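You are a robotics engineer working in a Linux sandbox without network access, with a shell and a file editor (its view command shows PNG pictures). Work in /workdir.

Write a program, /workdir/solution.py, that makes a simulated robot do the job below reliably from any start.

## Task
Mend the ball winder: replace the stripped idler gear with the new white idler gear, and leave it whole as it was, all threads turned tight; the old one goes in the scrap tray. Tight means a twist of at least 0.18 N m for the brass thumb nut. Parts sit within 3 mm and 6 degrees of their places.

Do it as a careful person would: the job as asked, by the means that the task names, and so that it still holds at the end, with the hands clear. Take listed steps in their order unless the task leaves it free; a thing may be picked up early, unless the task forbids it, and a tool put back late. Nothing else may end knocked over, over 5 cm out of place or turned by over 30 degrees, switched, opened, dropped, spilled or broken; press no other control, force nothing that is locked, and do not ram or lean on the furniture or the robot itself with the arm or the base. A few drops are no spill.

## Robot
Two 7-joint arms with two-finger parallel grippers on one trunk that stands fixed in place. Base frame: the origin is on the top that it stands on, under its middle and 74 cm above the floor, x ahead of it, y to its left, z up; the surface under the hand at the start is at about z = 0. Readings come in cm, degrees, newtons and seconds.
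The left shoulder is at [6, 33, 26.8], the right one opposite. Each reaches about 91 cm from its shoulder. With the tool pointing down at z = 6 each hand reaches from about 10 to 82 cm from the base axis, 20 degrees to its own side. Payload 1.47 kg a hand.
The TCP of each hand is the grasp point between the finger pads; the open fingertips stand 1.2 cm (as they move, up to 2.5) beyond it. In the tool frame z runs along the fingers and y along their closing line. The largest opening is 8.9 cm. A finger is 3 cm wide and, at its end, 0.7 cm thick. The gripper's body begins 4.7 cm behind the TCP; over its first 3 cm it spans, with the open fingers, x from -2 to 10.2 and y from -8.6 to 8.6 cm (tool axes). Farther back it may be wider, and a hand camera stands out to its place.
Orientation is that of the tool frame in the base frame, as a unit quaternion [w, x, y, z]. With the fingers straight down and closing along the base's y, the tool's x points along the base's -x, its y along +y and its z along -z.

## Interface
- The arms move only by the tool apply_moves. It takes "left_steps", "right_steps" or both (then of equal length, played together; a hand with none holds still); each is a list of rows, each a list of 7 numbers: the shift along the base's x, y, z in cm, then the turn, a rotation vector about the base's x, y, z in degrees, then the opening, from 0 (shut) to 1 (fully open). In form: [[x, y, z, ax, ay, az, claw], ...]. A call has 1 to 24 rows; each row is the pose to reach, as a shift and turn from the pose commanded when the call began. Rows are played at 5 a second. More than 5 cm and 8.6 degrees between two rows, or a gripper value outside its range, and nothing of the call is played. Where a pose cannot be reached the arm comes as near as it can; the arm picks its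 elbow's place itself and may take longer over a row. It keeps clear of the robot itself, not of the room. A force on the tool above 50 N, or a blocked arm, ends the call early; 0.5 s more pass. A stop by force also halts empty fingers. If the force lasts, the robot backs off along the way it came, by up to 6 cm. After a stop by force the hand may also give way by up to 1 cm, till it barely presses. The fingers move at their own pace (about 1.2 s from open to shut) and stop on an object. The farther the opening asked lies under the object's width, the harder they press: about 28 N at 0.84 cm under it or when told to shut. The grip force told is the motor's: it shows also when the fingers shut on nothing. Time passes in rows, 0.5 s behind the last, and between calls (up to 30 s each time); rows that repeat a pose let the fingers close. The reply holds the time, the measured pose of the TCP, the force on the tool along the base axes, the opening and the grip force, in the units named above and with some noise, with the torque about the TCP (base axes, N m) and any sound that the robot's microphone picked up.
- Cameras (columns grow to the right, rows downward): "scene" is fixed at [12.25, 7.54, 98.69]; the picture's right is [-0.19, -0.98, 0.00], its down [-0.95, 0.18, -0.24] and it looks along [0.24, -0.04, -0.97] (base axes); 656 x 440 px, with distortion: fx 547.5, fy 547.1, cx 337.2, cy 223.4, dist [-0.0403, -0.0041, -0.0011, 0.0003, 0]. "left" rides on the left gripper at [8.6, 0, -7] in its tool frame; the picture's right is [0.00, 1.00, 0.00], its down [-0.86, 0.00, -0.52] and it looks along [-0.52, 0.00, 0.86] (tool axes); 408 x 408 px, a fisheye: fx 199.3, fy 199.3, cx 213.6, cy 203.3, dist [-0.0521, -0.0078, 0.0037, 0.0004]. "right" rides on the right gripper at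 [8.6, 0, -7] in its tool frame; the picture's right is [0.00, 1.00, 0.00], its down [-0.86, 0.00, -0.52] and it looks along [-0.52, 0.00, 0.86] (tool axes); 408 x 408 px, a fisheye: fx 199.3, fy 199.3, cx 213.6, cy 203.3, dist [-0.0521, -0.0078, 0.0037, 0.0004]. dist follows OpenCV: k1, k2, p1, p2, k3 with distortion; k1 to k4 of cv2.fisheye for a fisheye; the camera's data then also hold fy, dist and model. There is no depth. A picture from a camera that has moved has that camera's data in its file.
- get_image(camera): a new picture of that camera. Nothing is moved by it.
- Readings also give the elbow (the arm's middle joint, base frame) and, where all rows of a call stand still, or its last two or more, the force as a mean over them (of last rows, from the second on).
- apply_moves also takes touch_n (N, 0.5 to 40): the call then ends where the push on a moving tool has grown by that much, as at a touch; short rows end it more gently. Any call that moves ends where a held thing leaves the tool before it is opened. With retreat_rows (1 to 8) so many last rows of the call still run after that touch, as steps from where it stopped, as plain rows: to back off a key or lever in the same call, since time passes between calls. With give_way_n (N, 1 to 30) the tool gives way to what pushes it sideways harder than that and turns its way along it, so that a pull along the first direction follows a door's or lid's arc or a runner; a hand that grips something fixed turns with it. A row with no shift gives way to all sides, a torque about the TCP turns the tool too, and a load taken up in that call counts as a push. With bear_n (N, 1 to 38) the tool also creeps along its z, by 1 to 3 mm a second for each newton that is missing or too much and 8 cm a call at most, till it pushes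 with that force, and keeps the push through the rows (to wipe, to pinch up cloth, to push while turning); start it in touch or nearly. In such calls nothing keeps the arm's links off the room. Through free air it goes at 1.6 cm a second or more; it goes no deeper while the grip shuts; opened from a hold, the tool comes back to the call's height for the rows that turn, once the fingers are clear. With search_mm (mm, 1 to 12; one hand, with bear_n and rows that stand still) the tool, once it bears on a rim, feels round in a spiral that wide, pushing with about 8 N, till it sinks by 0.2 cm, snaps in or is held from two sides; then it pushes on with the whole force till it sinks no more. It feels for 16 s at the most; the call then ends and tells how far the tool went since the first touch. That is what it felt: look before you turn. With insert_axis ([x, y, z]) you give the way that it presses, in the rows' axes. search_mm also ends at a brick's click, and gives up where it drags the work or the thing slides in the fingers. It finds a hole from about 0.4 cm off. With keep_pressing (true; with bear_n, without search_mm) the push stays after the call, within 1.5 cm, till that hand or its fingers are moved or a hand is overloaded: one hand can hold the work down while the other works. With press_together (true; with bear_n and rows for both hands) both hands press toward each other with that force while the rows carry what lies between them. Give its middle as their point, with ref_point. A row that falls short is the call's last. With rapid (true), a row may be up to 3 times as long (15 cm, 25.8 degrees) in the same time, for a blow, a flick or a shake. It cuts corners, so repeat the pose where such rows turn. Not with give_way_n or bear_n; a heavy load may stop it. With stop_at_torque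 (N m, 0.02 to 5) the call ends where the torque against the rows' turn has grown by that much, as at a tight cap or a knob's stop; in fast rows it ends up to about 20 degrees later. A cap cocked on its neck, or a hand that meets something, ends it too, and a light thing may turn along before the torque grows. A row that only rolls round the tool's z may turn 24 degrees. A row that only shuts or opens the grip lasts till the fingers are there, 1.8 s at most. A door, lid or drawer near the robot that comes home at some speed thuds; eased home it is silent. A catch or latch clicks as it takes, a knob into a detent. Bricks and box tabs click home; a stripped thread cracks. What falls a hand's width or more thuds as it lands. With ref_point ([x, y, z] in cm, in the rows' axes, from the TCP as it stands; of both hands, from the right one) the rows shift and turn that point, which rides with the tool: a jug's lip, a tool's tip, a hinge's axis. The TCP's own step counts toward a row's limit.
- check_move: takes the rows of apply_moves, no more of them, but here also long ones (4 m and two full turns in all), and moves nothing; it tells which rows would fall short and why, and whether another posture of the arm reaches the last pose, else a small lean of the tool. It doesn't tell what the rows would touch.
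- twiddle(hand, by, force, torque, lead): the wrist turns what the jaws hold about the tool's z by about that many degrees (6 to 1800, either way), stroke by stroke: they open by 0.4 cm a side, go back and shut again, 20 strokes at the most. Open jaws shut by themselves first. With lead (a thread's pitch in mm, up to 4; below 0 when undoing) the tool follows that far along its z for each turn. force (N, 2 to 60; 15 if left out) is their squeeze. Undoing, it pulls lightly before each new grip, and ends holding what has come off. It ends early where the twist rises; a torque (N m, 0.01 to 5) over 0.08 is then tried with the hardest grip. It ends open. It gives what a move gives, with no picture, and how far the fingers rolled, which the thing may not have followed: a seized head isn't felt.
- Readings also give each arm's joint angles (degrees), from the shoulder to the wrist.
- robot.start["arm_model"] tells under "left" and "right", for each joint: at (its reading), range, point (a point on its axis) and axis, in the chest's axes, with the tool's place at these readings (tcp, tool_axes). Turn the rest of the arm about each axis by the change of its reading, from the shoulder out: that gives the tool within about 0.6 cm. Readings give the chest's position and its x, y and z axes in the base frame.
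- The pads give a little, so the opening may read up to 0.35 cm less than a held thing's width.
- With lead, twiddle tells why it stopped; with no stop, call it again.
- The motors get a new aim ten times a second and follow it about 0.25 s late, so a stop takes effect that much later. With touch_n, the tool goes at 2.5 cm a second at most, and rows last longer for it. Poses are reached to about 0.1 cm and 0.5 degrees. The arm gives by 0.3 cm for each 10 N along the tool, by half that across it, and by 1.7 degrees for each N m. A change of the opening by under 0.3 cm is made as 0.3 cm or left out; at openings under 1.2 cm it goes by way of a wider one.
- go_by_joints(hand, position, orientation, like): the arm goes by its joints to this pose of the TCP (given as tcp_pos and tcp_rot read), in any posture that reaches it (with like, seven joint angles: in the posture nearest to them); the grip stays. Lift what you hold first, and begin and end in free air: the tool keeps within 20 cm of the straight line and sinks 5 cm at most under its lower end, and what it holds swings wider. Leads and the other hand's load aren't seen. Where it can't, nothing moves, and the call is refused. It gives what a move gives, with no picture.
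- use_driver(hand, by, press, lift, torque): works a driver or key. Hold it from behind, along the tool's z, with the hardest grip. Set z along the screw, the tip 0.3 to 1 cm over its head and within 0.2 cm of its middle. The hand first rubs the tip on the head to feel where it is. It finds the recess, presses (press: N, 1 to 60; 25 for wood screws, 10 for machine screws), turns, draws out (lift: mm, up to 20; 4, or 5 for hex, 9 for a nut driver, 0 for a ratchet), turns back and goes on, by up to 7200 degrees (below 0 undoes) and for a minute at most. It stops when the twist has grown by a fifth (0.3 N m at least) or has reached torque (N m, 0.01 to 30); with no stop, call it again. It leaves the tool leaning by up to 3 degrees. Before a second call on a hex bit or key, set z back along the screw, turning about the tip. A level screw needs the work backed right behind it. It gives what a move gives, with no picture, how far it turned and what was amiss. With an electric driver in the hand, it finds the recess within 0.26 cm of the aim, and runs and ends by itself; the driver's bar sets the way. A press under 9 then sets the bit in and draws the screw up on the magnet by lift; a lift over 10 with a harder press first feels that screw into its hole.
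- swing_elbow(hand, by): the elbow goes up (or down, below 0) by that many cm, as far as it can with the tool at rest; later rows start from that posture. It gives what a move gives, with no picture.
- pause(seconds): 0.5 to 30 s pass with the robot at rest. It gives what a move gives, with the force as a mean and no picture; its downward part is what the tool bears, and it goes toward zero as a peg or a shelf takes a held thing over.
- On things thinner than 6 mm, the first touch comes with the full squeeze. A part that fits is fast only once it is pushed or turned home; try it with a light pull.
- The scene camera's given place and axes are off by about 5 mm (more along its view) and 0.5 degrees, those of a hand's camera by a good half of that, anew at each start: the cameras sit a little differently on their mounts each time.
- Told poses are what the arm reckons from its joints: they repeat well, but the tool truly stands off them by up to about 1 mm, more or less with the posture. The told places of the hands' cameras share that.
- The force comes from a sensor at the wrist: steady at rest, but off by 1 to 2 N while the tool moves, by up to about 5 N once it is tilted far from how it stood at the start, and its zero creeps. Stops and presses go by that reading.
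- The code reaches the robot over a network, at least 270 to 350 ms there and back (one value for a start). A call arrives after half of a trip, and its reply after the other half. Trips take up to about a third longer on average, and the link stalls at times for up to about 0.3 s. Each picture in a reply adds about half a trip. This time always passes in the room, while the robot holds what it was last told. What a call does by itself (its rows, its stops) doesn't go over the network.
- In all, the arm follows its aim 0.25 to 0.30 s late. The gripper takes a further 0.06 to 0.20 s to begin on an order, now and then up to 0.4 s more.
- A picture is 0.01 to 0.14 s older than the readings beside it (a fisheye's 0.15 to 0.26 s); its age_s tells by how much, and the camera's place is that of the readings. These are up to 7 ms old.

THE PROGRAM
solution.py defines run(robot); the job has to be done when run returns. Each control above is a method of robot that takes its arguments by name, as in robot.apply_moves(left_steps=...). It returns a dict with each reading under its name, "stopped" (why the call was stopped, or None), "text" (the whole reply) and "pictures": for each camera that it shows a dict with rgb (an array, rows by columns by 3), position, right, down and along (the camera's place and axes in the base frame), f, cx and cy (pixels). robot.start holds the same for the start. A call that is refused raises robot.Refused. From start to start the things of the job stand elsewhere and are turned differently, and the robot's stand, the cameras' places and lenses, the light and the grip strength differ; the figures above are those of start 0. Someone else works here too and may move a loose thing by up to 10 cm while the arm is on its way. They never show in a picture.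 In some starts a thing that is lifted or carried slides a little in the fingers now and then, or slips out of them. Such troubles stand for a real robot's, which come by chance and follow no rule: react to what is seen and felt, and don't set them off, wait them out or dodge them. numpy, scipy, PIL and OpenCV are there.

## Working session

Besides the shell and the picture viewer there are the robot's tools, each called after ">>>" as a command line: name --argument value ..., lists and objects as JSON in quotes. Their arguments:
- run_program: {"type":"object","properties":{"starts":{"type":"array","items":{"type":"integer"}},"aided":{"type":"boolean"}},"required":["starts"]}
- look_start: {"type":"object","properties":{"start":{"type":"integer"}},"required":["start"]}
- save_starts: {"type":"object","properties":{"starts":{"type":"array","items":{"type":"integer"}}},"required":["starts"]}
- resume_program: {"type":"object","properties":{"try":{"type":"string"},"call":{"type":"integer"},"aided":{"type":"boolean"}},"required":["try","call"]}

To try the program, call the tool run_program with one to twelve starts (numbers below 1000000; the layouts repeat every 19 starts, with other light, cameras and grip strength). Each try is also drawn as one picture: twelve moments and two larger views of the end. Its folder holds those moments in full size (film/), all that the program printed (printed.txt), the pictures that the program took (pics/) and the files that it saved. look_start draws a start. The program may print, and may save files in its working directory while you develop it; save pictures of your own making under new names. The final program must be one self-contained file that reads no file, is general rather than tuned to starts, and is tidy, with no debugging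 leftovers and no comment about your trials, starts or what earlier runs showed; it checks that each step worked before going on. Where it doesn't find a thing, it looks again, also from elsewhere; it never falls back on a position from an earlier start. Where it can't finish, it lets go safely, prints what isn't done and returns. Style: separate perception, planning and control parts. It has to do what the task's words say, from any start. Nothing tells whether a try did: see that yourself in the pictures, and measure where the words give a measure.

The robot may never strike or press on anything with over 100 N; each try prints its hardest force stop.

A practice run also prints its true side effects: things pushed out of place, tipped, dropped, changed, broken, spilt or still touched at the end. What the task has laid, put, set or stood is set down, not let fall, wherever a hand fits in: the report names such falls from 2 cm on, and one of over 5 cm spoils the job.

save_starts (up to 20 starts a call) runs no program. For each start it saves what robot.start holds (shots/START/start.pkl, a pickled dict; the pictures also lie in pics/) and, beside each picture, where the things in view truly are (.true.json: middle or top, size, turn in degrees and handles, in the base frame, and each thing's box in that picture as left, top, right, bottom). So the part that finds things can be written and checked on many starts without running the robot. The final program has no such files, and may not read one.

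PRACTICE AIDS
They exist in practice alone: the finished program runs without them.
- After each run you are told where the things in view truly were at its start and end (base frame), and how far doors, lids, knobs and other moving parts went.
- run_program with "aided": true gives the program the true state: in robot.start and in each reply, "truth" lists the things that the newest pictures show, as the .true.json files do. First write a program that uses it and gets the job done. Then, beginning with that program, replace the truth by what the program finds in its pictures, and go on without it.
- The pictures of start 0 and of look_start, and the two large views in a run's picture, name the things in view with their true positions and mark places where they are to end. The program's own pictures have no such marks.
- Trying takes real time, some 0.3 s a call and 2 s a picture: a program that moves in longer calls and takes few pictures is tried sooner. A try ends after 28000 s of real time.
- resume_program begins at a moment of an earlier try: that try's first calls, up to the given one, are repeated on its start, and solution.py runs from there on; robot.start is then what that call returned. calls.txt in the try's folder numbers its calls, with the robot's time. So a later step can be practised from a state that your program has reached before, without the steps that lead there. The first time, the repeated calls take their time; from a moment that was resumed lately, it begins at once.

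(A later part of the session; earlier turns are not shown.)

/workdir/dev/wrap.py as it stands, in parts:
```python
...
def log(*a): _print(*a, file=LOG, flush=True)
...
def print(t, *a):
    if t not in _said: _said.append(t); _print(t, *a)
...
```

View /workdir/tmp/a.png

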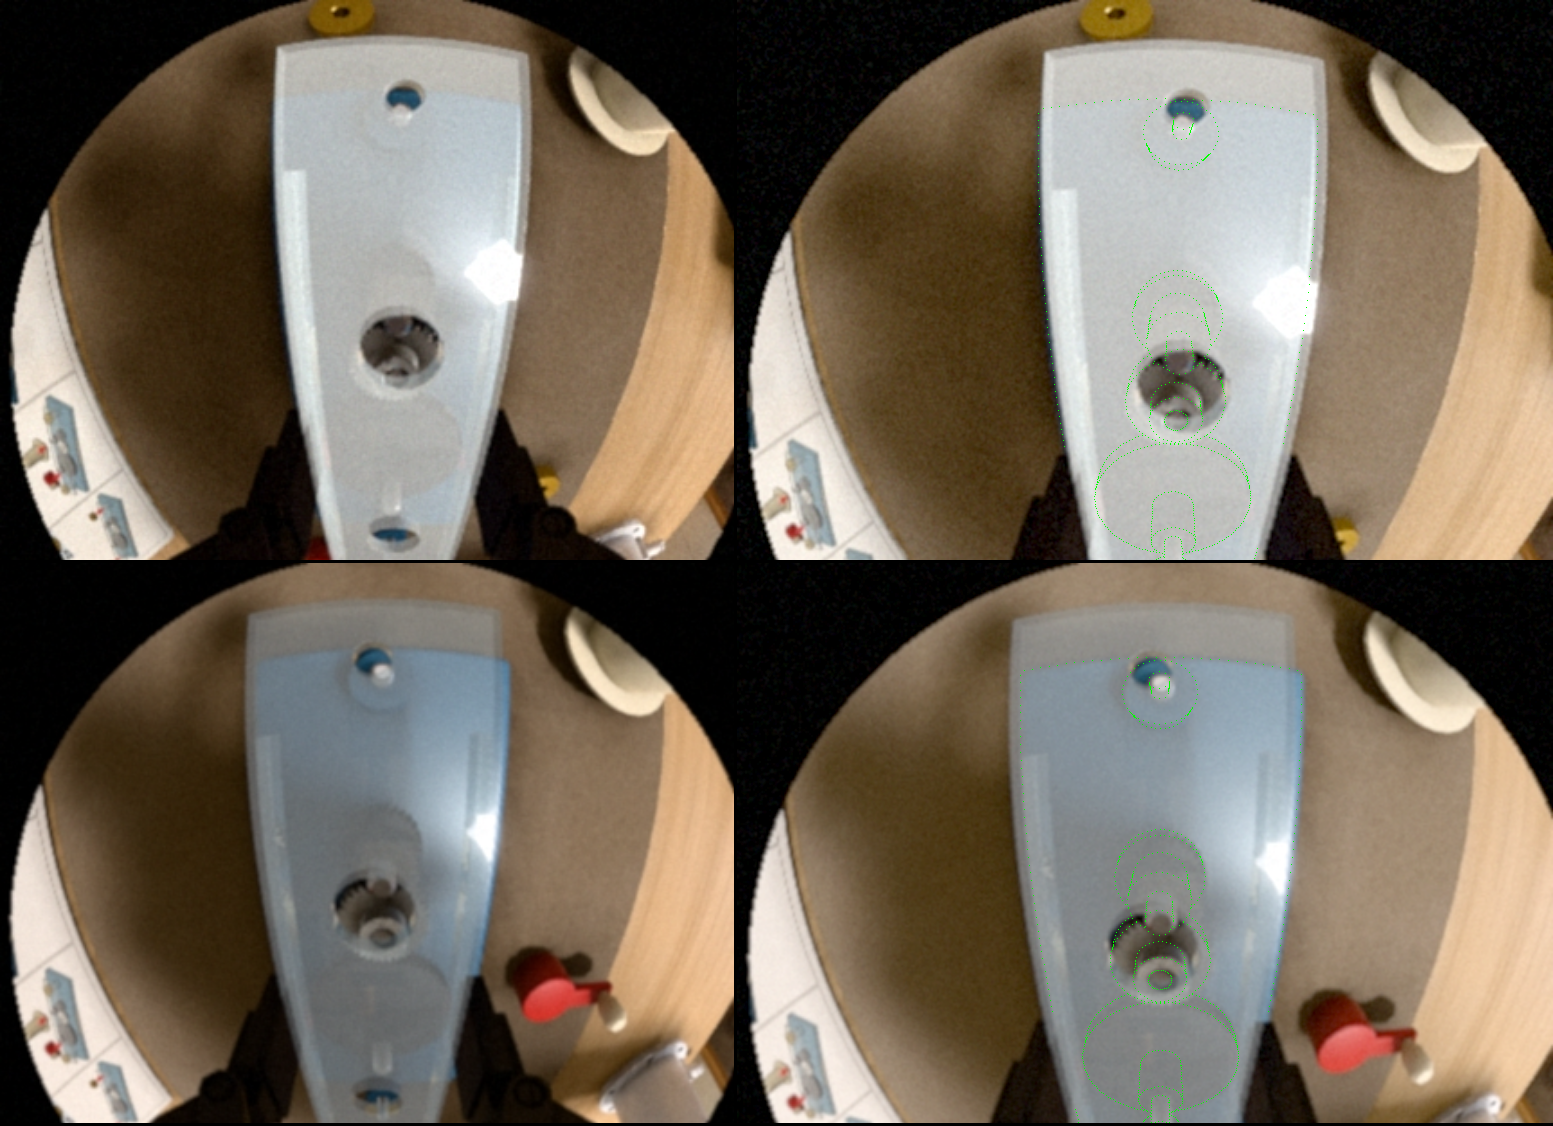

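```bash
cd /workdir && cat > dev/margins.py <<'E'
import re,glob,sys,collections,numpy as np
D=collections.defaultdict(list)
for run in sorted(glob.glob(f'/workdir/runs/{sys.argv[1]}_*')):
    step=''; last=None; s=run.split('start')[-1]
    for l in open(run+'/log.txt'):
        if l.startswith('=='): step=l[3:].strip()
        if m:=re.match(r' +settle (.*?) \[.* e=(\S+)/(\d+) c=(\S+) s=(\S+)',l): last=(float(m[2]),int(m[3]),float(m[4]))
        if m:=re.match(r'   confirm (.*?) -> (\w+)',l):
            need=np.interp(last[2],[0,.35],[.72 if last[1]>35 else 1,.6]); D['confirm '+m[1][:8]].append((round(last[0]-need,2),s,last,step[:3]))
        if m:=re.match(r'   (follow_winder|sits_home|survey) (.*?) -> (\w+).* e=(\S+)/(\d+)',l):
            D[m[1]+' '+(m[2][:8] if m[1]!='follow_winder' else step[:3]+step[-6:])].append((float(m[4]),s,int(m[5])))
        if m:=re.match(r'   sits_home (.*?) ->.*dz=(\S+)',l): D['dz '+m[1][:8]].append((-abs(float(m[2])),s))
for k in sorted(D):
    v=sorted(D[k]); print(k,len(v),'med',v[len(v)//2][0],*[str(x).replace("'",'').replace('np.float64','') for x in v[:3]])
E
python3 dev/margins.py 022; grep -h -B1 -A0 "slipped" runs/022_start{28,36}/log.txt | cut -c1-200; grep -hE "locate|search|reach_aslant" runs/022_start*/log.txt | grep -vE "white gear -> True|scrap tray -> True" | cut -c1-150
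```

```text
confirm cone 45 med 0.28 ((0.0), 35, (0.68, 179, 0.12), fit) ((0.09), 30, (0.76, 180, 0.16), fit) ((0.1), 38, (0.7, 164, 0.53), fit)
confirm cover 53 med 0.15 ((-0.04), 38, (0.68, 356, 0.01), fit) ((-0.02), 38, (0.66, 370, 0.11), fit) ((-0.01), 38, (0.65, 370, 0.18), fit)
confirm crank 47 med 0.15 ((-0.02), 38, (0.58, 120, 0.88), fit) ((0.01), 32, (0.61, 115, 0.87), fit) ((0.03), 30, (0.63, 114, 0.91), fit)
confirm nut by t 90 med 0.32 ((0.2), 35, (0.8, 74, 0.9), fit) ((0.2), 35, (0.8, 74, 0.91), fit) ((0.21), 29, (0.81, 75, 0.84), tak)
confirm scrap tr 35 med 0.26 ((0.09), 35, (0.76, 116, 0.14), scr) ((0.09), 37, (0.74, 133, 0.19), scr) ((0.1), 38, (0.74, 118, 0.22), scr)
confirm stripped 23 med 0.24 ((0.12), 35, (0.72, 137, 0.81), scr) ((0.13), 36, (0.73, 137, 0.79), scr) ((0.16), 38, (0.76, 136, 0.8), scr)
confirm white ge 37 med 0.17 ((0.01), 37, (0.61, 104, 0.48), fit) ((0.01), 37, (0.61, 129, 0.78), fit) ((0.04), 34, (0.64, 111, 0.78), fit)
dz cone 11 med -0.04 (-0.1, 32) (-0.08, 39) (-0.07, 28)
dz cover 11 med -0.03 (-0.17, 29) (-0.09, 34) (-0.07, 31)
dz crank 11 med -0.02 (-0.09, 32) (-0.06, 31) (-0.05, 34)
dz nut by t 22 med -0.04 (-0.16, 35) (-0.12, 38) (-0.12, 39)
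dz white ge 12 med -0.07 (-0.17, 35) (-0.12, 30) (-0.11, 31)
follow_winder fit cover 41 med 0.53 (0.35, 37, 699) (0.35, 37, 704) (0.36, 37, 703)
follow_winder fit crank 66 med 0.68 (0.6, 30, 649) (0.6, 38, 981) (0.62, 32, 987)
follow_winder fite cone 66 med 0.7 (0.58, 35, 694) (0.58, 35, 747) (0.58, 38, 729)
follow_winder fite gear 36 med 0.79 (0.69, 35, 412) (0.7, 32, 561) (0.71, 38, 416)
follow_winder scrd gear 24 med 0.77 (0.7, 35, 529) (0.72, 37, 533) (0.72, 38, 505)
follow_winder tak cover 24 med 0.61 (0.49, 35, 1000) (0.51, 37, 1001) (0.51, 38, 995)
follow_winder tak crank 48 med 0.68 (0.55, 37, 673) (0.61, 35, 670) (0.61, 37, 844)
follow_winder take cone 48 med 0.74 (0.58, 37, 836) (0.58, 37, 1001) (0.59, 32, 668)
sits_home cone 11 med 0.92 (0.86, 32, 203) (0.88, 38, 205) (0.9, 33, 204)
sits_home cover 11 med 0.75 (0.67, 29, 355) (0.68, 31, 346) (0.69, 35, 342)
sits_home crank 11 med 0.76 (0.75, 31, 130) (0.75, 32, 136) (0.75, 33, 130)
sits_home nut by t 22 med 0.95 (0.87, 35, 75) (0.9, 32, 75) (0.91, 28, 75)
sits_home white ge 12 med 0.78 (0.64, 37, 121) (0.68, 35, 118) (0.71, 32, 126)
survey winder 24 med 0.72 (0.49, 37, 2299) (0.5, 37, 2296) (0.5, 37, 2296)
#421 r t=849 4 [0. 0. 0. 0. 0. 0. 0.]  p=[ 22.57 -17.79  10.77] f=-0.5 tl=0.1 F=[-0.3  0.4  0.2] T=-0.01 o=0.0 j7=28 
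!! SETBACK the crank slipped out of the fingers
--
#452 r t=919 4 [0. 0. 0. 0. 0. 0. 0.]  p=[ 24.04 -14.37   7.29] f=36.8 tl=0.3 F=[-0.3 -0.1  0.4] T=0.01 o=0.0 j7=6 
!! SETBACK the crank slipped out of the fingers
--
#44 l t=83 4 [0. 0. 0. 0. 0. 0. 0.]  p=[27.45 26.08 10.87] f=0.2 tl=0.3 F=[0.2 0.  0.1] T=0.00 o=0.0 j7=11 
!! SETBACK the crank slipped out of the fingers
   search nut by the cone -> False [ 40.46 -45.83   0.9 ]  e=0.60/86 cpu=0.0
   locate nut by the cone -> True [ 40.42 -45.76   0.9 ]  e=0.87/223 cpu=10.1
   locate crank -> True [ 26.27 -17.88   0.9 ]  e=0.89/385 cpu=10.7
  > reach_aslant right ['crank']
   locate crank -> True [ 25.01 -13.78   0.9 ]  e=0.84/400 cpu=9.8
   locate crank -> True [31.92 23.18  4.14]  e=0.86/358 cpu=10.8
  > reach_aslant left ['crank']
   locate crank -> True [30.36 31.04  0.9 ]  e=0.85/385 cpu=9.2
   search crank -> False [35.4  25.06  0.9 ]  e=0.46/58 cpu=0.5
   search nut by the cone -> False [32.4  -9.09  0.9 ]  e=0.14/74 cpu=0.0
   search crank -> False [35.4  25.06  0.9 ]  e=0.41/132 cpu=0.7
   search crank -> False [35.4  25.06  0.9 ]  e=0.41/112 cpu=0.6
   search cone -> False [20.41 -7.01  0.9 ]  e=0.08/183 cpu=0.2
   search crank -> False [35.4  25.06  0.9 ]  e=0.36/123 cpu=0.5
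   search nut by the cone -> False [ 44.26 -43.9    0.9 ]  e=0.57/85 cpu=0.0
   locate nut by the cone -> True [ 44.23 -43.91   0.9 ]  e=0.92/222 cpu=9.0
```

```bash
cd /workdir && wc -l src/* && cat src/00_head.py src/35_scene.py
```

```text
  132 src/00_head.py
  134 src/10_shapes.py
  118 src/15_parts.py
  119 src/20_view.py
  110 src/25_fit.py
   82 src/30_find.py
  104 src/32_fallen.py
  233 src/35_scene.py
  155 src/50_plan.py
  225 src/55_planner.py
  125 src/60_arm.py
  325 src/65_hand.py
  145 src/68_fitter.py
  188 src/70_job.py
 2195 total
"""Mend the ball winder: strip it, swap the idler gear, and build it up again.

Lengths are in cm, angles in degrees, forces in N; places are in the base frame.
"""
import contextlib
import functools
import itertools
import math
from dataclasses import dataclass

import cv2
import numpy as np
from scipy.ndimage import gaussian_filter, map_coordinates, maximum_filter
from scipy.optimize import least_squares
from scipy.spatial.transform import Rotation


# ----------------------------------------------------------------------------
# Geometry
# ----------------------------------------------------------------------------

UP = np.array([0.0, 0.0, 1.0])


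def rotation(vector):
    return Rotation.from_rotvec(np.asarray(vector, float), degrees=True).as_matrix()


def rotation_vector(matrix):
    return Rotation.from_matrix(matrix).as_rotvec(degrees=True)


def about_z(angle):
    return rotation([0, 0, angle])


def wrap(angle, period=360.0):
    return (angle + period / 2) % period - period / 2


def heading(vector):
    return math.degrees(math.atan2(vector[1], vector[0]))


def norm(vector):
    return float(np.linalg.norm(vector))


def unit(vectors):
    return vectors / np.maximum(np.linalg.norm(vectors, axis=-1, keepdims=True), 1e-9)


def at_height(point, z):
    return np.array([point[0], point[1], z], float)


def shortest_turn(a, b):
    """The smallest rotation that takes the direction a to the direction b."""
    axis = np.cross(a, b)
    angle = math.degrees(math.atan2(norm(axis), float(np.dot(a, b))))
    return rotation(unit(axis) * angle)


def span(limit, step):
    count = round(limit / step)
    return np.arange(-count, count + 1) * step


def outwards(limit, step):
    """The values of a span, the smallest first."""
    return sorted(span(limit, step), key=abs)


def nearest_first(origin, length, width, step, point):
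    """The spots of a grid round an origin, by their distance from a point."""
    x, y = np.meshgrid(span(length, step), span(width, step))
    spots = origin(np.c_[x.ravel(), y.ravel(), np.zeros(x.size)])
    return spots[np.argsort(np.linalg.norm((spots - point)[:, :2], axis=1), kind="stable")]


def downward(facing, lean=0.0):
    """The tool pointing down with its camera side towards a heading; lean swings the fingertips that way."""
    return about_z(facing) @ np.diag([1.0, -1.0, -1.0]) @ rotation([0, lean, 0])


class Pose:
    """A rigid placement: position p and rotation matrix R."""

    def __init__(self, p=(0, 0, 0), R=None):
        self.p = np.array(p, float)
        self.R = np.eye(3) if R is None else np.array(R, float)

    def __matmul__(self, other):
        return Pose(self.p + self.R @ other.p, self.R @ other.R)

    def __call__(self, points):
        return np.asarray(points, float) @ self.R.T + self.p

    def inverse(self):
        return Pose(-self.R.T @ self.p, self.R.T)

    def shifted(self, shift):
        return Pose(self.p + shift, self.R)

    def raised(self, height):
        return self.shifted(height * UP)

    def level_with(self, z):
        return Pose(at_height(self.p, z), self.R)

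    def nudged(self, step):
        """Shifted by step[:3] and turned about its own origin by step[3:]."""
        return Pose(self.p + step[:3], rotation(step[3:]) @ self.R)

    def upright(self, turn=0.0):
        """Stood level at the same place, and turned about the vertical."""
        return Pose(self.p, about_z(turn) @ shortest_turn(self.R[:, 2], UP) @ self.R)

    @property
    def yaw(self):
        return heading(self.R[:, 0])

    @property
    def tilt(self):
        return math.degrees(math.acos(np.clip(self.R[2, 2], -1, 1)))

    @property
    def facing(self):
        """Of a tool: the heading of its camera side."""
        return heading(self.R[:, 1]) + 90


# ----------------------------------------------------------------------------
# Perception: what stands where
# ----------------------------------------------------------------------------

GOOD_EDGES = 0.6
SURE_EDGES = 0.72
GOOD_COLOUR = 0.35
WINDER_EDGES = 0.43


class Scene:
    """The things of the job and where the pictures put them."""

    def __init__(self):
        self.board = Thing("board", BOARD, 180)
        self.base = Thing("winder", BASE, 360)
        self.tray = Thing("scrap tray", TRAY, 180)
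        self.parts = winder_parts()
        self.cone, self.crank, *self.nuts, self.cover, self.old_gear, self.new_gear = self.parts

    def things(self, *without):
        things = (self.base, self.tray, *self.parts)
        return [thing for thing in things if thing.pose is not None and thing not in without]

    def bodies(self, *without):
        return [thing.body for thing in self.things(*without) if not thing.lost]

    def winder(self):
        return [self.base, *(part for part in self.parts if part.seated)]

    def loose_parts(self, *without):
        return self.things(self.tray, *self.winder(), *without)

    def seat_of(self, part):
        return self.base.pose @ part.seat

    def on_pins(self, part):
        """Whether a part stands over its seat."""
        return part.pose.tilt < 10 and norm((part.pose.p - self.seat_of(part).p)[:2]) < 0.6

    def put_winder(self, pose):
        self.base.pose = pose
        for part in self.winder()[1:]:
            part.pose = self.seat_of(part)

    def on_board(self, points, margin=0.0):
        if self.board.pose is None:
            return np.ones(points.shape[:-1], bool)
        local = np.abs(self.board.pose.inverse()(points)[..., :2])
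        return np.all(local < BOARD[0].box()[1, :2] - margin, axis=-1)

    def behind_board(self, point):
        return self.board.pose.inverse()(point)[1] - BOARD[0].y1

    def floor(self, points, margin=0.5):
        """The height of the board or of the table under the points."""
        return np.where(self.on_board(points, margin), BOARD_TOP, 0.0)

    def in_tray(self, part):
        return bool(np.all(np.abs(self.tray.pose.inverse()(part.pose.p)[:2]) < (4.4, 2.9)))

    def search_spots(self, thing):
        """Where to look for a thing: where it was last, and then along the board's middle and its near edge."""
        last, board = (thing.pose or self.base.pose).p, self.board.pose
        return [last, *(spot for y in (0, -14) for spot in nearest_first(board @ Pose([0, y, 0]), 26, 0, 26, last))]

    def judge_light(self, view):
        """Takes the colour of the lit, bare board as the measure for all other colours."""
        if self.board.pose is None:
            return
        x, y = np.meshgrid(span(42, 1.5), span(15, 1.5))
        points = self.board.pose(np.c_[x.ravel(), y.ravel(), np.zeros(x.size)])
        colours = sample(view.image, view.project(points[view.sees(points, self.bodies())]))
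        if len(colours) > 40:
            order = np.argsort(colours.sum(axis=1))
            view.board_colour = np.median(colours[order[len(order) * 4 // 10:len(order) * 8 // 10]], axis=0)

    # The winder and the board

    def rough_winder(self, pose):
        """The winder at a pose, without the crank's arm, which may point anywhere."""
        return [Body(BASE, pose), *(Body(part.solids[:1] if part is self.crank else part.solids, pose @ part.seat)
                                    for part in self.winder()[1:])]

    def find_winder(self, views):
        """Finds the winder roughly: anywhere at first, and later near where it stood."""
        if self.board.pose is None:
            start, yaws, radius = Pose([35, 0, BOARD_TOP]), span(180, 6), 65
        else:
            start, yaws, radius = self.base.pose, span(42, 3), 18

        def score(pose):
            bodies = [body for body in self.rough_winder(pose) if body.solids not in (COVER, self.old_gear.solids)]
            return colour_match(bodies, views, [])

        best = max(proposals(self.base, start, yaws, views, [], radius, self.on_board, 0.6), key=score, default=None)
        if best is None or score(best) < 0.48:
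            return False
        self.put_winder(best)
        return True

    def survey(self, views):
        """Measures the winder, and the camera's place on its mount, in views from several sides."""
        others = self.bodies(*self.winder())
        pose = calibrate(self.rough_winder(self.base.pose), views, others)
        if edge_match(self.rough_winder(pose), views, others)[0] < 0.5:
            return False
        self.put_winder(pose)
        return True

    def measure_board(self, views):
        """Finds the board under the winder; its y points away from the robot."""
        pose = align([Body(BOARD, self.base.pose)], views, self.bodies(),
                     [span(12, 0.4), span(9, 0.3), [0], [0], [0], [0]])
        self.board.pose = pose.upright(0 if pose.R[0, 1] > 0 else 180)

    def measure_crank(self, views):
        """Notes which way the crank points."""
        crank, others = self.crank, self.bodies(self.crank)
        pose = max((crank.pose.upright(turn) for turn in range(0, 360, 6)),
                   key=lambda turned: colour_match([Body(CRANK[1:2], turned)], views, others))
        pose = align([Body(CRANK, pose)], views, others, [[0]] * 5 + [span(12, 1.5)])
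        pose = fit_edges([Body(CRANK, pose)], views, others, [0.05, 0.05, 0, 0, 0, 3])
        crank.seat = crank.seat.upright(pose.yaw - crank.pose.yaw)
        self.put_winder(self.base.pose)

    def follow_winder(self, view, *without):
        """Measures the winder anew, as it creeps a little under the work."""
        bodies = [thing.body for thing in self.winder() if thing not in without]
        others = self.bodies(*(thing for thing in self.winder() if thing not in without))
        for limit in (0.3, 1.5):
            pose = align(bodies, [view], others, [span(limit, limit / 6)] * 2 + [[0]] * 3 + [span(4 * limit, limit)])
            pose = fit_edges(moved_together(bodies, pose), [view], others, [0.3, 0.3, 0, 0, 0, 1])
            if edge_match(moved_together(bodies, pose), [view], others)[0] > WINDER_EDGES:
                self.put_winder(pose)
                return True
        return False

    def sits_home(self, part, view):
        """Whether the picture shows the part on its seat and down at its height."""
        body, others = part.body, self.bodies(part)
        pose = align([body], [view], others, [[0], [0], np.arange(-0.3, 2.5, 0.1), [0], [0], [0]], doubt=0.1)
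        pose = fit_edges([body.at(pose)], [view], others, [0.02, 0.02, 0.4, 0, 0, part.yaw_spread])
        return abs(pose.p[2] - part.pose.p[2]) < 0.3 and edge_match([body.at(pose)], [view], others)[0] > WINDER_EDGES

    # Loose things that stand upright

    def rating(self, body, views, others, enough=GOOD_EDGES):
        """How well the pictures show the body; 0 if it is not there."""
        edges, count = edge_match([body], views, others)
        colour = colour_match([body], views, others)
        needed = np.interp(colour, [0, GOOD_COLOUR], [SURE_EDGES if count > 35 else 1, enough])
        return edges * min(1.0, 0.5 + colour) if count > 15 and edges > needed else 0.0

    def settle(self, thing, pose, view, enough=GOOD_EDGES):
        """Fits the standing thing near a pose. Gives the pose and its rating."""
        body, others, turn = thing.shape.at(pose), self.bodies(thing), thing.yaw_spread
        turns = span(1.5 * turn, turn / 4) if turn else [0]
        pose = align([body], [view], others, [span(0.8, 0.1)] * 2 + [[0]] * 3 + [turns], doubt=0.03)
        pose = fit_edges([body.at(pose)], [view], others, [0.3, 0.3, 0, 0, 0, turn])
        return pose, self.rating(body.at(pose), [view], others, enough)

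    def confirm(self, thing, view):
        pose, rating = self.settle(thing, thing.pose, view)
        if rating:
            thing.pose = pose
        return bool(rating)

    def search(self, thing, view, centre, radius, enough=GOOD_EDGES):
        """Looks for the thing standing on the board within a radius."""
        start = Pose(at_height(centre, BOARD_TOP), about_z(thing.pose.yaw if thing.pose else 0))
        yaws = span(thing.period / 2, 1.5 * thing.yaw_spread) if thing.period else [0]
        found = [self.settle(thing, pose, view, enough)
                 for pose in proposals(thing, start, yaws, [view], self.bodies(thing), radius, self.on_board)]
        pose, rating = max(found, key=lambda candidate: candidate[1], default=(None, 0))
        if rating:
            thing.pose, thing.lost = pose, False
        return bool(rating)

    def track(self, thing, view):
        """Measures a thing where it stood, or nearby, as someone may have moved it."""
        return self.confirm(thing, view) or self.search(thing, view, thing.pose.p, 13)

    def track_all(self, view, *without):
        """Keeps up with the loose things that the view shows well, and notes those that are gone."""
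        for thing in self.things(*without, *self.winder()):
            near = norm(thing.pose.p - view.camera.p) < 30
            if near and not thing.lost and view.sees(thing.body.cloud(), self.bodies(thing)).mean() > 0.7:
                if not self.settle(thing, thing.pose, view, 0.5)[1] and not self.search(thing, view, thing.pose.p, 12):
                    thing.lost = colour_match([thing.body], [view], self.bodies(thing)) < 0.15

    def measure_tray(self, view):
        """Measures the tray and the stripped gear that should be in it."""
        self.tray.lost = not self.track(self.tray, view)
        self.old_gear.lost = not self.confirm(self.old_gear, view)

    def pose_in_hand(self, part, view):
        """The pose of a held part, which may have slid or turned between the fingers."""
        body, axes, turn = part.body, downward(view.hand.pose.facing), part.yaw_spread
        turns = span(turn, turn / 4) if turn else [0]

        def slid(limit):
            start = align([body], [view], [], [[0], [0], span(limit, 0.1), [0], span(6, 3), turns], axes, doubt=0.1)
            fitted = fit_edges([body.at(start)], [view], [], [0.04, 0.04, 0.4, 0, 2, turn], axes)
            return edge_match([body.at(fitted)], [view], [])[0] - 0.06 * limit, fitted

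        pose = max(slid(1.2), slid(max(1.2, part.hold / 2)), key=lambda found: found[0])[1]
        if part is not self.cover and Pose(R=part.pose.R.T @ pose.R).tilt < 4:
            pose = fit_edges([body.at(Pose(pose.p, part.pose.R))], [view], [], [0.02, 0.02, 0.4, 0, 0, turn], axes)
        return pose

    # Parts that have fallen

    def patches(self, part, views, centre):
        """Places round a centre that show the part's colour, the likeliest first."""
        volume = ColourVolume(part.colour, views, self.bodies(part), centre, 24, 0.6)
        peaks = [(point, strength - 0.012 * norm((point - part.pose.p)[:2]))
                 for point, strength in volume.peaks(min(part.width, 3.5)) if self.behind_board(point) < -1]
        return [point for point, _ in sorted(peaks, key=lambda peak: -peak[1])]

    def locate(self, part, patch, wide_views, near_views):
        """Fits the part, whichever way up it lies, to a patch of its colour."""
        others, radius = self.bodies(part), 20 if part is self.cover else 8
        volume = ColourVolume(part.colour, wide_views + near_views, others, patch, radius, radius / 32)
        pose = fit_fallen(part, likely_poses(part, volume, patch), near_views, others, self.floor)
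        if not self.rating(part.shape.at(pose), near_views, others):
            return False
        if pose.tilt < 8 and abs(pose.p[2] - BOARD_TOP) < 0.3:
            pose = pose.upright().level_with(BOARD_TOP)
        part.pose, part.lost = pose, False
        return True
```

```bash
cd /workdir && cat src/65_hand.py src/68_fitter.py
```

```text
# ----------------------------------------------------------------------------
# Control: a hand that looks, takes and puts down
# ----------------------------------------------------------------------------

LOOK_HEIGHT = 12.0
SURVEY_HEIGHT = 18.5
CLEAR_HEIGHT = 28.0


class Hand:
    """One arm with its camera, and what it holds."""

    def __init__(self, arm, scene):
        self.arm, self.scene = arm, scene
        self.planner = Planner(scene, arm.shoulder)
        self.mount, self.oriented = None, False
        self.held = self.grasp = self.grip = None
        self.misses = []

    # Moving

    def check_hold(self):
        part = self.held
        if part:
            part.pose = self.arm.pose @ self.grip
            if self.arm.opening < 0.8:
                self.held, part.lost, part.pose = None, True, part.pose.level_with(BOARD_TOP)
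                raise Setback(f"the {part.name} slipped out of the fingers")

    def move(self, target, **options):
        try:
            arrived = self.arm.move(target, **options)
        except OutOfReach:
            self.misses.append(target)
            raise
        if not arrived and self.held:
            self.arm.stay(4)
        self.check_hold()
        if not arrived and "touch_n" not in options:
            self.oriented = False
            raise Setback("the hand was stopped on its way")
        return arrived

    def feel_to(self, target, pace=0.3, force=3.0):
        """Moves gently till the target or a touch. Tells whether it got there."""
        return self.move(target, pace=pace, touch_n=force)

    def bear(self, force, rows, **options):
        self.arm.stay(rows, bear_n=force, **options)
        self.check_hold()

    def rise(self, height):
        if self.arm.pose.p[2] < height - 0.2:
            self.move(self.arm.pose.level_with(height), pace=1.5)

    def travel(self, target):
        """Goes towards the target; on a longer way the tool stays upright."""
        start = self.arm.pose
        if not alike(start, target, 4.0):
            for end in (start, target):
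                if end.tilt < 170:
                    self.pass_over(self.planner.lookout(end.p, end.facing, max(end.p[2], LOOK_HEIGHT)))
        self.pass_over(target)

    def pass_over(self, target):
        """Goes to the target, or as far down towards it as is safe unseen, over all that is in the way."""
        arm = self.arm
        turn = arm.turn_to(target)
        opening = max(arm.opening, arm.claw * FULL_OPENING)
        height = self.planner.travel_height(arm.pose, target, turn, opening, self.held, self.grip)
        self.rise(height)
        arm.right_elbow()
        self.move(target.level_with(max(height, target.p[2])), pace=3.0, turn=turn)
        arm.right_elbow()
        height = max(self.planner.travel_height(target, target, 0, opening, self.held, self.grip), target.p[2])
        if arm.pose.p[2] > height + 0.3:
            self.move(target.level_with(height), pace=1.5)

    def get_free(self):
        """Opens fingers that are shut but carry nothing, and brings an arm that is stuck back into free air."""
        arm = self.arm
        stuck = arm.stuck
        if not self.held and not arm.claw:
            arm.set_opening(arm.opening + 1.6)
        if stuck:
            with contextlib.suppress(OutOfReach):
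                self.rise(CLEAR_HEIGHT)
            if arm.pose.p[2] > SURVEY_HEIGHT - 2:
                arm.unfold(self.planner.home())

    def untried(self, tool):
        return not any(alike(tool, miss, 3.0, 12) for miss in self.misses)

    def rest(self):
        target = self.planner.resting()
        if not alike(self.arm.pose, target):
            self.rise(SURVEY_HEIGHT)
            self.travel(target)

    # Looking

    def look(self):
        self.check_hold()
        view = self.arm.view(self.mount or Pose())
        self.scene.judge_light(view)
        return view

    def look_at(self, point, facing, height=SURVEY_HEIGHT):
        if not self.held:
            self.arm.aim_opening(FULL_OPENING)
        with contextlib.suppress(OutOfReach):
            self.travel(self.planner.lookout(point, facing, height))
        return self.look()

    def look_round(self, point, height, ahead=None, aside=120):
        """Views of a point from three sides."""
        ahead = self.planner.bearing(point) if ahead is None else ahead
        first = math.copysign(aside, self.arm.wrist)
        return [self.look_at(point, ahead + turn, height) for turn in (first, 0, -first)]

    def survey(self):
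        """Measures the winder from three sides, and with it the place of the camera."""
        scene, base = self.scene, self.scene.base.pose
        self.rise(SURVEY_HEIGHT)
        ahead = min((base.yaw - 90, base.yaw + 90), key=lambda way: abs(wrap(way - self.planner.bearing(base.p))))
        views = self.look_round(base.p, SURVEY_HEIGHT, ahead, 90)
        if not scene.survey(views):
            scene.find_winder(views)
            raise Setback("the winder does not look as it should")
        self.mount, self.oriented = self.mount or views[0].mount, True
        for view in views:
            scene.track_all(view, self.held)
        return views

    def follow_winder(self, view, *without):
        if not self.scene.follow_winder(view, *without):
            self.oriented = False
            raise Setback("the winder is not where it stood")

    def follow(self, thing, view):
        """Measures a thing anew; one that is not to be seen near its place counts as lost."""
        if thing in self.scene.winder():
            self.follow_winder(view)
        elif not self.scene.track(thing, view):
            thing.lost = True
            raise Setback(f"the {thing.name} is not where it stood")

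    def doubt(self, part):
        """Has a part looked for from all sides before it is tried again."""
        if part.seated:
            self.oriented = False
        else:
            part.lost = True

    def find_standing(self, thing, spot):
        """Looks from two sides for a thing that stands on the board near a spot."""
        return any(self.scene.search(thing, self.look_at(spot, self.planner.bearing(spot) + turn), spot, 22)
                   for turn in (70, -70))

    def find_fallen(self, part, spot):
        """Looks for a part that may lie any way up near a spot."""
        self.rise(SURVEY_HEIGHT)
        wide_views = self.look_round(spot, SURVEY_HEIGHT)
        size = np.ptp(part.shape.corners(), axis=0)[1:].max()
        for patch in self.scene.patches(part, wide_views, spot)[:3]:
            near_views = self.look_round(patch, max(LOOK_HEIGHT - 1, patch[2] + size / 2 + 5))
            if self.scene.locate(part, patch, wide_views, near_views):
                for view in wide_views:
                    self.scene.track_all(view, part)
                return True
        return False

    # Taking

    def reach_from_above(self, part, grasp):
        """Brings the open fingers round a standing part, measuring it on the way."""
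        arm, planner = self.arm, self.planner
        for trial in range(4):
            hover = grasp.tool
            arm.aim_opening(grasp.gap)
            self.travel(hover.level_with(max(LOOK_HEIGHT, hover.p[2] + 4)))
            view = self.look()
            self.follow(part, view)
            self.scene.track_all(view, part)
            grasp = planner.grasp(part)
            if not grasp:
                raise Setback(f"there is no room for the fingers at the {part.name}")
            if not alike(grasp.tool, hover):
                continue
            arm.aim_opening(grasp.gap)
            self.move(grasp.tool.level_with(arm.pose.p[2]))
            seen = part.pose
            if self.feel_to(grasp.tool, pace=0.5, force=4.0) and (self.sees_between_fingers(part) or trial > 1):
                self.move(Pose(part.pose.p + part.hold * UP, about_z(part.pose.yaw - seen.yaw) @ grasp.tool.R))
                return grasp
            self.rise(grasp.tool.p[2] + 5)
        self.doubt(part)
        raise Setback(f"the fingers do not get round the {part.name}")

    def sees_between_fingers(self, part):
        return self.scene.follow_winder(self.look()) if part.seated else self.scene.confirm(part, self.look())

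    def reach_aslant(self, part):
        """Brings the open fingers round a part that lies over or stands in a tight place."""
        self.straighten(part.pose.p)
        untried = (grasp for grasp in self.planner.slanted_grasps(part) if self.untried(grasp.tool))
        grasp = next((grasp for grasp in itertools.islice(untried, 60) if self.arm.can_reach(grasp.tool)), None)
        if not grasp:
            self.misses, part.lost = [], True
            self.drag(part)
            raise Setback(f"the fingers cannot get at the {part.name} where it lay")
        self.misses.append(grasp.tool)
        self.arm.aim_opening(grasp.gap)
        self.travel(grasp.tool.raised(2.0))
        if not self.feel_to(grasp.tool, pace=0.15, force=4.0):
            self.rise(grasp.tool.p[2] + 5)
            part.lost = True
            raise Setback(f"the fingers do not get round the {part.name}")
        return grasp

    def drag(self, part):
        """Draws a part into the open with the tips of the shut fingers, if there is a way."""
        way = self.planner.dragging(part)
        if way:
            tool, shift = way
            self.arm.set_opening(0)
            self.travel(tool.raised(1.0))
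            if not self.feel_to(tool.raised(-0.6), pace=0.1, force=2.0):
                self.move(self.arm.pose.shifted(shift), pace=0.4, bear_n=3)
            self.rise(LOOK_HEIGHT)

    def straighten(self, point):
        """Stands the tool upright over a point, with the wrist in the middle of its range."""
        self.travel(self.planner.lookout(point, self.planner.bearing(point), LOOK_HEIGHT))

    def close_on(self, part, grasp):
        self.arm.set_opening(0)
        excess = self.arm.opening - grasp.width
        if excess > 0.45 or excess < (-0.45 if grasp.plain else -0.45 * grasp.width):
            self.arm.set_opening(grasp.gap)
            self.doubt(part)
            raise Setback(f"the fingers missed the {part.name}")

    def take_hold(self, part, grasp):
        self.held, self.grasp, self.grip = part, grasp, self.planner.grip_on(part, self.arm.pose)
        self.misses = []
        part.seated = False
        self.check_hold()

    def lift_out(self):
        """Draws the held part straight up, till it is clear of its pins or of what it lay on."""
        part, scene, start = self.held, self.scene, self.arm.pose
        on_pins = scene.on_pins(part)
        height = scene.seat_of(part).p[2] + part.entry - part.pose.p[2] if on_pins else 1.0
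        if not self.feel_to(start.raised(height), force=14):
            self.move(start, pace=0.5)
            part.seated, part.lost = on_pins, not on_pins
            scene.put_winder(scene.base.pose)
            self.release()
            raise Setback(f"the {part.name} does not come off")

    # Putting down

    def check_grip(self, view):
        self.held.pose = self.scene.pose_in_hand(self.held, view)
        self.grip = self.arm.pose.inverse() @ self.held.pose

    def release(self):
        self.held = None
        self.arm.set_opening(self.grasp.width + (1.6 if self.grasp.plain else 1.2))
        self.move(self.arm.pose.raised(4.0), pace=1.0)

    def set_down(self, plan, holder=None):
        """Sets the held part down where plan() puts the tool, after a look at the place."""
        part, tool = self.held, plan()
        for _ in range(5):
            if not tool:
                break
            hover = tool
            self.travel(hover.raised(3.0))
            view = self.look()
            self.check_grip(view)
            if holder:
                self.follow(holder, view)
            self.scene.track_all(view, part, holder)
            tool = plan()
            if tool and alike(tool, hover):
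                return self.lower(tool)
        raise Setback(f"there is no room for the {part.name}")

    def lower(self, tool):
        part = self.held
        self.move(tool.level_with(self.arm.pose.p[2]))
        self.feel_to(tool.raised(0.6), pace=0.5)
        pace = 0.2 if self.grasp.plain else 0.09
        amiss = self.feel_to(tool.raised(-1.2), pace=pace) or self.arm.pose.p[2] > tool.p[2] + 1.5
        if amiss and len(self.misses) < 2:
            self.misses.append(tool)
            self.rise(self.arm.pose.p[2] + 3)
            self.oriented = False
            raise Setback(f"the {part.name} did not meet its place")
        part.pose = tool @ self.grip
        self.release()

    def park(self, taker=None):
        """Leaves the held part on a free spot of the board. Tells whether it was seen standing there."""
        part, planner, taker = self.held, self.planner, (taker or self).planner
        if not self.grasp.plain:
            self.straighten(part.pose.p)

        def plan():
            tools = planner.parkings(part, self.grip, self.grasp, part.pose.p, taker)
            return next((tool for tool in itertools.islice(tools, 40)
                         if self.untried(tool) and (self.grasp.plain or self.arm.can_reach(tool))), None)

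        self.set_down(plan)
        part.lost, self.misses = True, []
        if self.grasp.plain:
            part.pose = part.pose.upright().level_with(BOARD_TOP)
            part.lost = not self.scene.confirm(part, self.look())
        if part.lost:
            self.find_fallen(part, part.pose.p)
        return not part.lost and part.pose.tilt < 1


# ----------------------------------------------------------------------------
# Control: working on the winder
# ----------------------------------------------------------------------------

STROKE = 11 * ROLL_PER_ROW
THREAD_PITCH = 0.1
LEAD_PER_STROKE = THREAD_PITCH * STROKE / 360
TIGHT_TORQUE = 0.27


class Fitter(Hand):
    """A hand that takes the winder's parts off and puts them on."""

    def pick(self, part):
        """Takes a part, from its seat or from wherever it is."""
        grasp = self.planner.grasp(part)
        grasp = self.reach_from_above(part, grasp) if grasp else self.reach_aslant(part)
        if part.seated and part.solids is NUT:
            self.unscrew(part, grasp)
        else:
            self.close_on(part, grasp)
            if grasp.plain and not part.seated:
                self.scene.confirm(part, self.look())
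        self.take_hold(part, grasp)
        self.lift_out()

    def fit(self):
        """Puts the held part on its seat, makes it fast, and looks whether it is home."""
        part = self.held
        self.thread_on()
        if part.solids is NUT:
            self.screw_home()
        else:
            if part.perch:
                self.snap_home()
            self.bear(1, 4)
            self.leave_seated()
            self.release()
        self.inspect(part)

    def leave_seated(self):
        self.held.seated, self.held = True, None
        self.scene.put_winder(self.scene.base.pose)

    def inspect(self, part):
        for turn in (0, -math.copysign(90, self.arm.wrist)):
            if turn:
                self.travel(self.planner.lookout(part.pose.p, self.arm.pose.facing + turn, self.arm.pose.p[2]))
            view = self.look()
            if self.scene.follow_winder(view, part) and self.scene.sits_home(part, view):
                return
        if part.solids is not NUT:
            part.seated, part.lost = False, True
        raise Setback(f"the {part.name} is not home")

    def seating(self):
        """The tool's pose that holds the part on its seat; for a nut, with the wrist wound up for a stroke."""
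        arm, part = self.arm, self.held
        seat = self.scene.seat_of(part)
        if part.solids is NUT:
            swing = self.planner.bearing(seat.p) - self.planner.bearing(arm.pose.p)
            facing = arm.pose.facing + swing + STROKE / 2 - arm.wrist
            seat = seat.upright(facing - (seat @ self.grip.inverse()).facing)
        return seat @ self.grip.inverse()

    def rests_on_perch(self):
        part = self.held
        return part.pose.p[2] - self.scene.seat_of(part).p[2] < part.perch + 0.3

    def thread_on(self):
        """Lowers the held part over its pins till it rests at its perch."""
        part = self.held
        for _ in range(3):
            self.travel(self.seating().raised(part.entry))
            for near in (False, True):
                if near:
                    self.feel_to(self.seating().raised(part.entry), pace=0.5)
                view = self.look()
                self.check_grip(view)
                self.follow_winder(view)
                self.move(self.seating().level_with(self.arm.pose.p[2]))
            self.feel_to(self.seating().raised(-0.6), pace=0.16)
            self.bear(5, 6 if self.rests_on_perch() else 16, give_way_n=1)
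            if not self.rests_on_perch():
                self.bear(8, 4, search_mm=4)
            if self.rests_on_perch():
                return
            self.feel_to(self.seating().raised(part.entry), force=10)
        self.park()
        raise Setback(f"the {part.name} does not go onto its place")

    def snap_home(self):
        for force in (20, 26):
            self.bear(force, 10, give_way_n=2)
            if self.arm.heard("snap"):
                return
            self.bear(1, 8)
            if not self.feel_to(self.arm.pose.raised(0.6), pace=0.06):
                return
        raise Setback(f"the {self.held.name} does not snap home")

    def wind_wrist(self, angle):
        self.arm.screw(angle - self.arm.wrist)

    def unscrew(self, nut, grasp):
        """Turns the nut between the open fingers off its stud, stroke by stroke, till a light pull lifts it."""
        arm = self.arm
        for stroke in range(13):
            self.wind_wrist(-STROKE / 2)
            height = nut.hold + min(stroke * LEAD_PER_STROKE, nut.perch)
            self.move(Pose(nut.pose.p + height * UP, downward(arm.pose.facing)))
            self.close_on(nut, grasp)
            if not arm.screw(STROKE, LEAD_PER_STROKE):
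                raise Setback(f"the {nut.name} cannot be turned")
            top = arm.pose
            if stroke >= 6:
                if self.feel_to(top.raised(0.7), pace=0.1, force=4):
                    nut.pose = nut.pose.level_with(arm.pose.p[2] - nut.hold)
                    return
                self.move(top)
            arm.set_opening(nut.width + 1.1)
        raise Setback(f"the {nut.name} does not come off its stud")

    def screw_home(self):
        """Runs the nut that rests on its stud down, stroke by stroke, and tightens it."""
        arm, nut = self.arm, self.held
        self.leave_seated()
        top = at_height(arm.pose.p, nut.pose.p[2] + nut.perch + nut.hold)
        for stroke in range(1, 8):
            self.close_on(nut, self.grasp)
            running = arm.screw(-STROKE, -LEAD_PER_STROKE, stop_at_torque=0.1)
            arm.set_opening(nut.width + 1.1)
            if not running and stroke < 5:
                raise Setback(f"the {nut.name} binds before it is down")
            self.wind_wrist(STROKE / 2)
            self.move(Pose(top - stroke * LEAD_PER_STROKE * UP, downward(arm.pose.facing)))
            if not running:
                break
        for _ in range(2):
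            arm.twiddle(by=540, force=20, torque=TIGHT_TORQUE, lead=10 * THREAD_PITCH)
            if "rose to the torque" in arm.reply["text"]:
                return self.release()
        raise Setback(f"the {nut.name} does not get tight")
```

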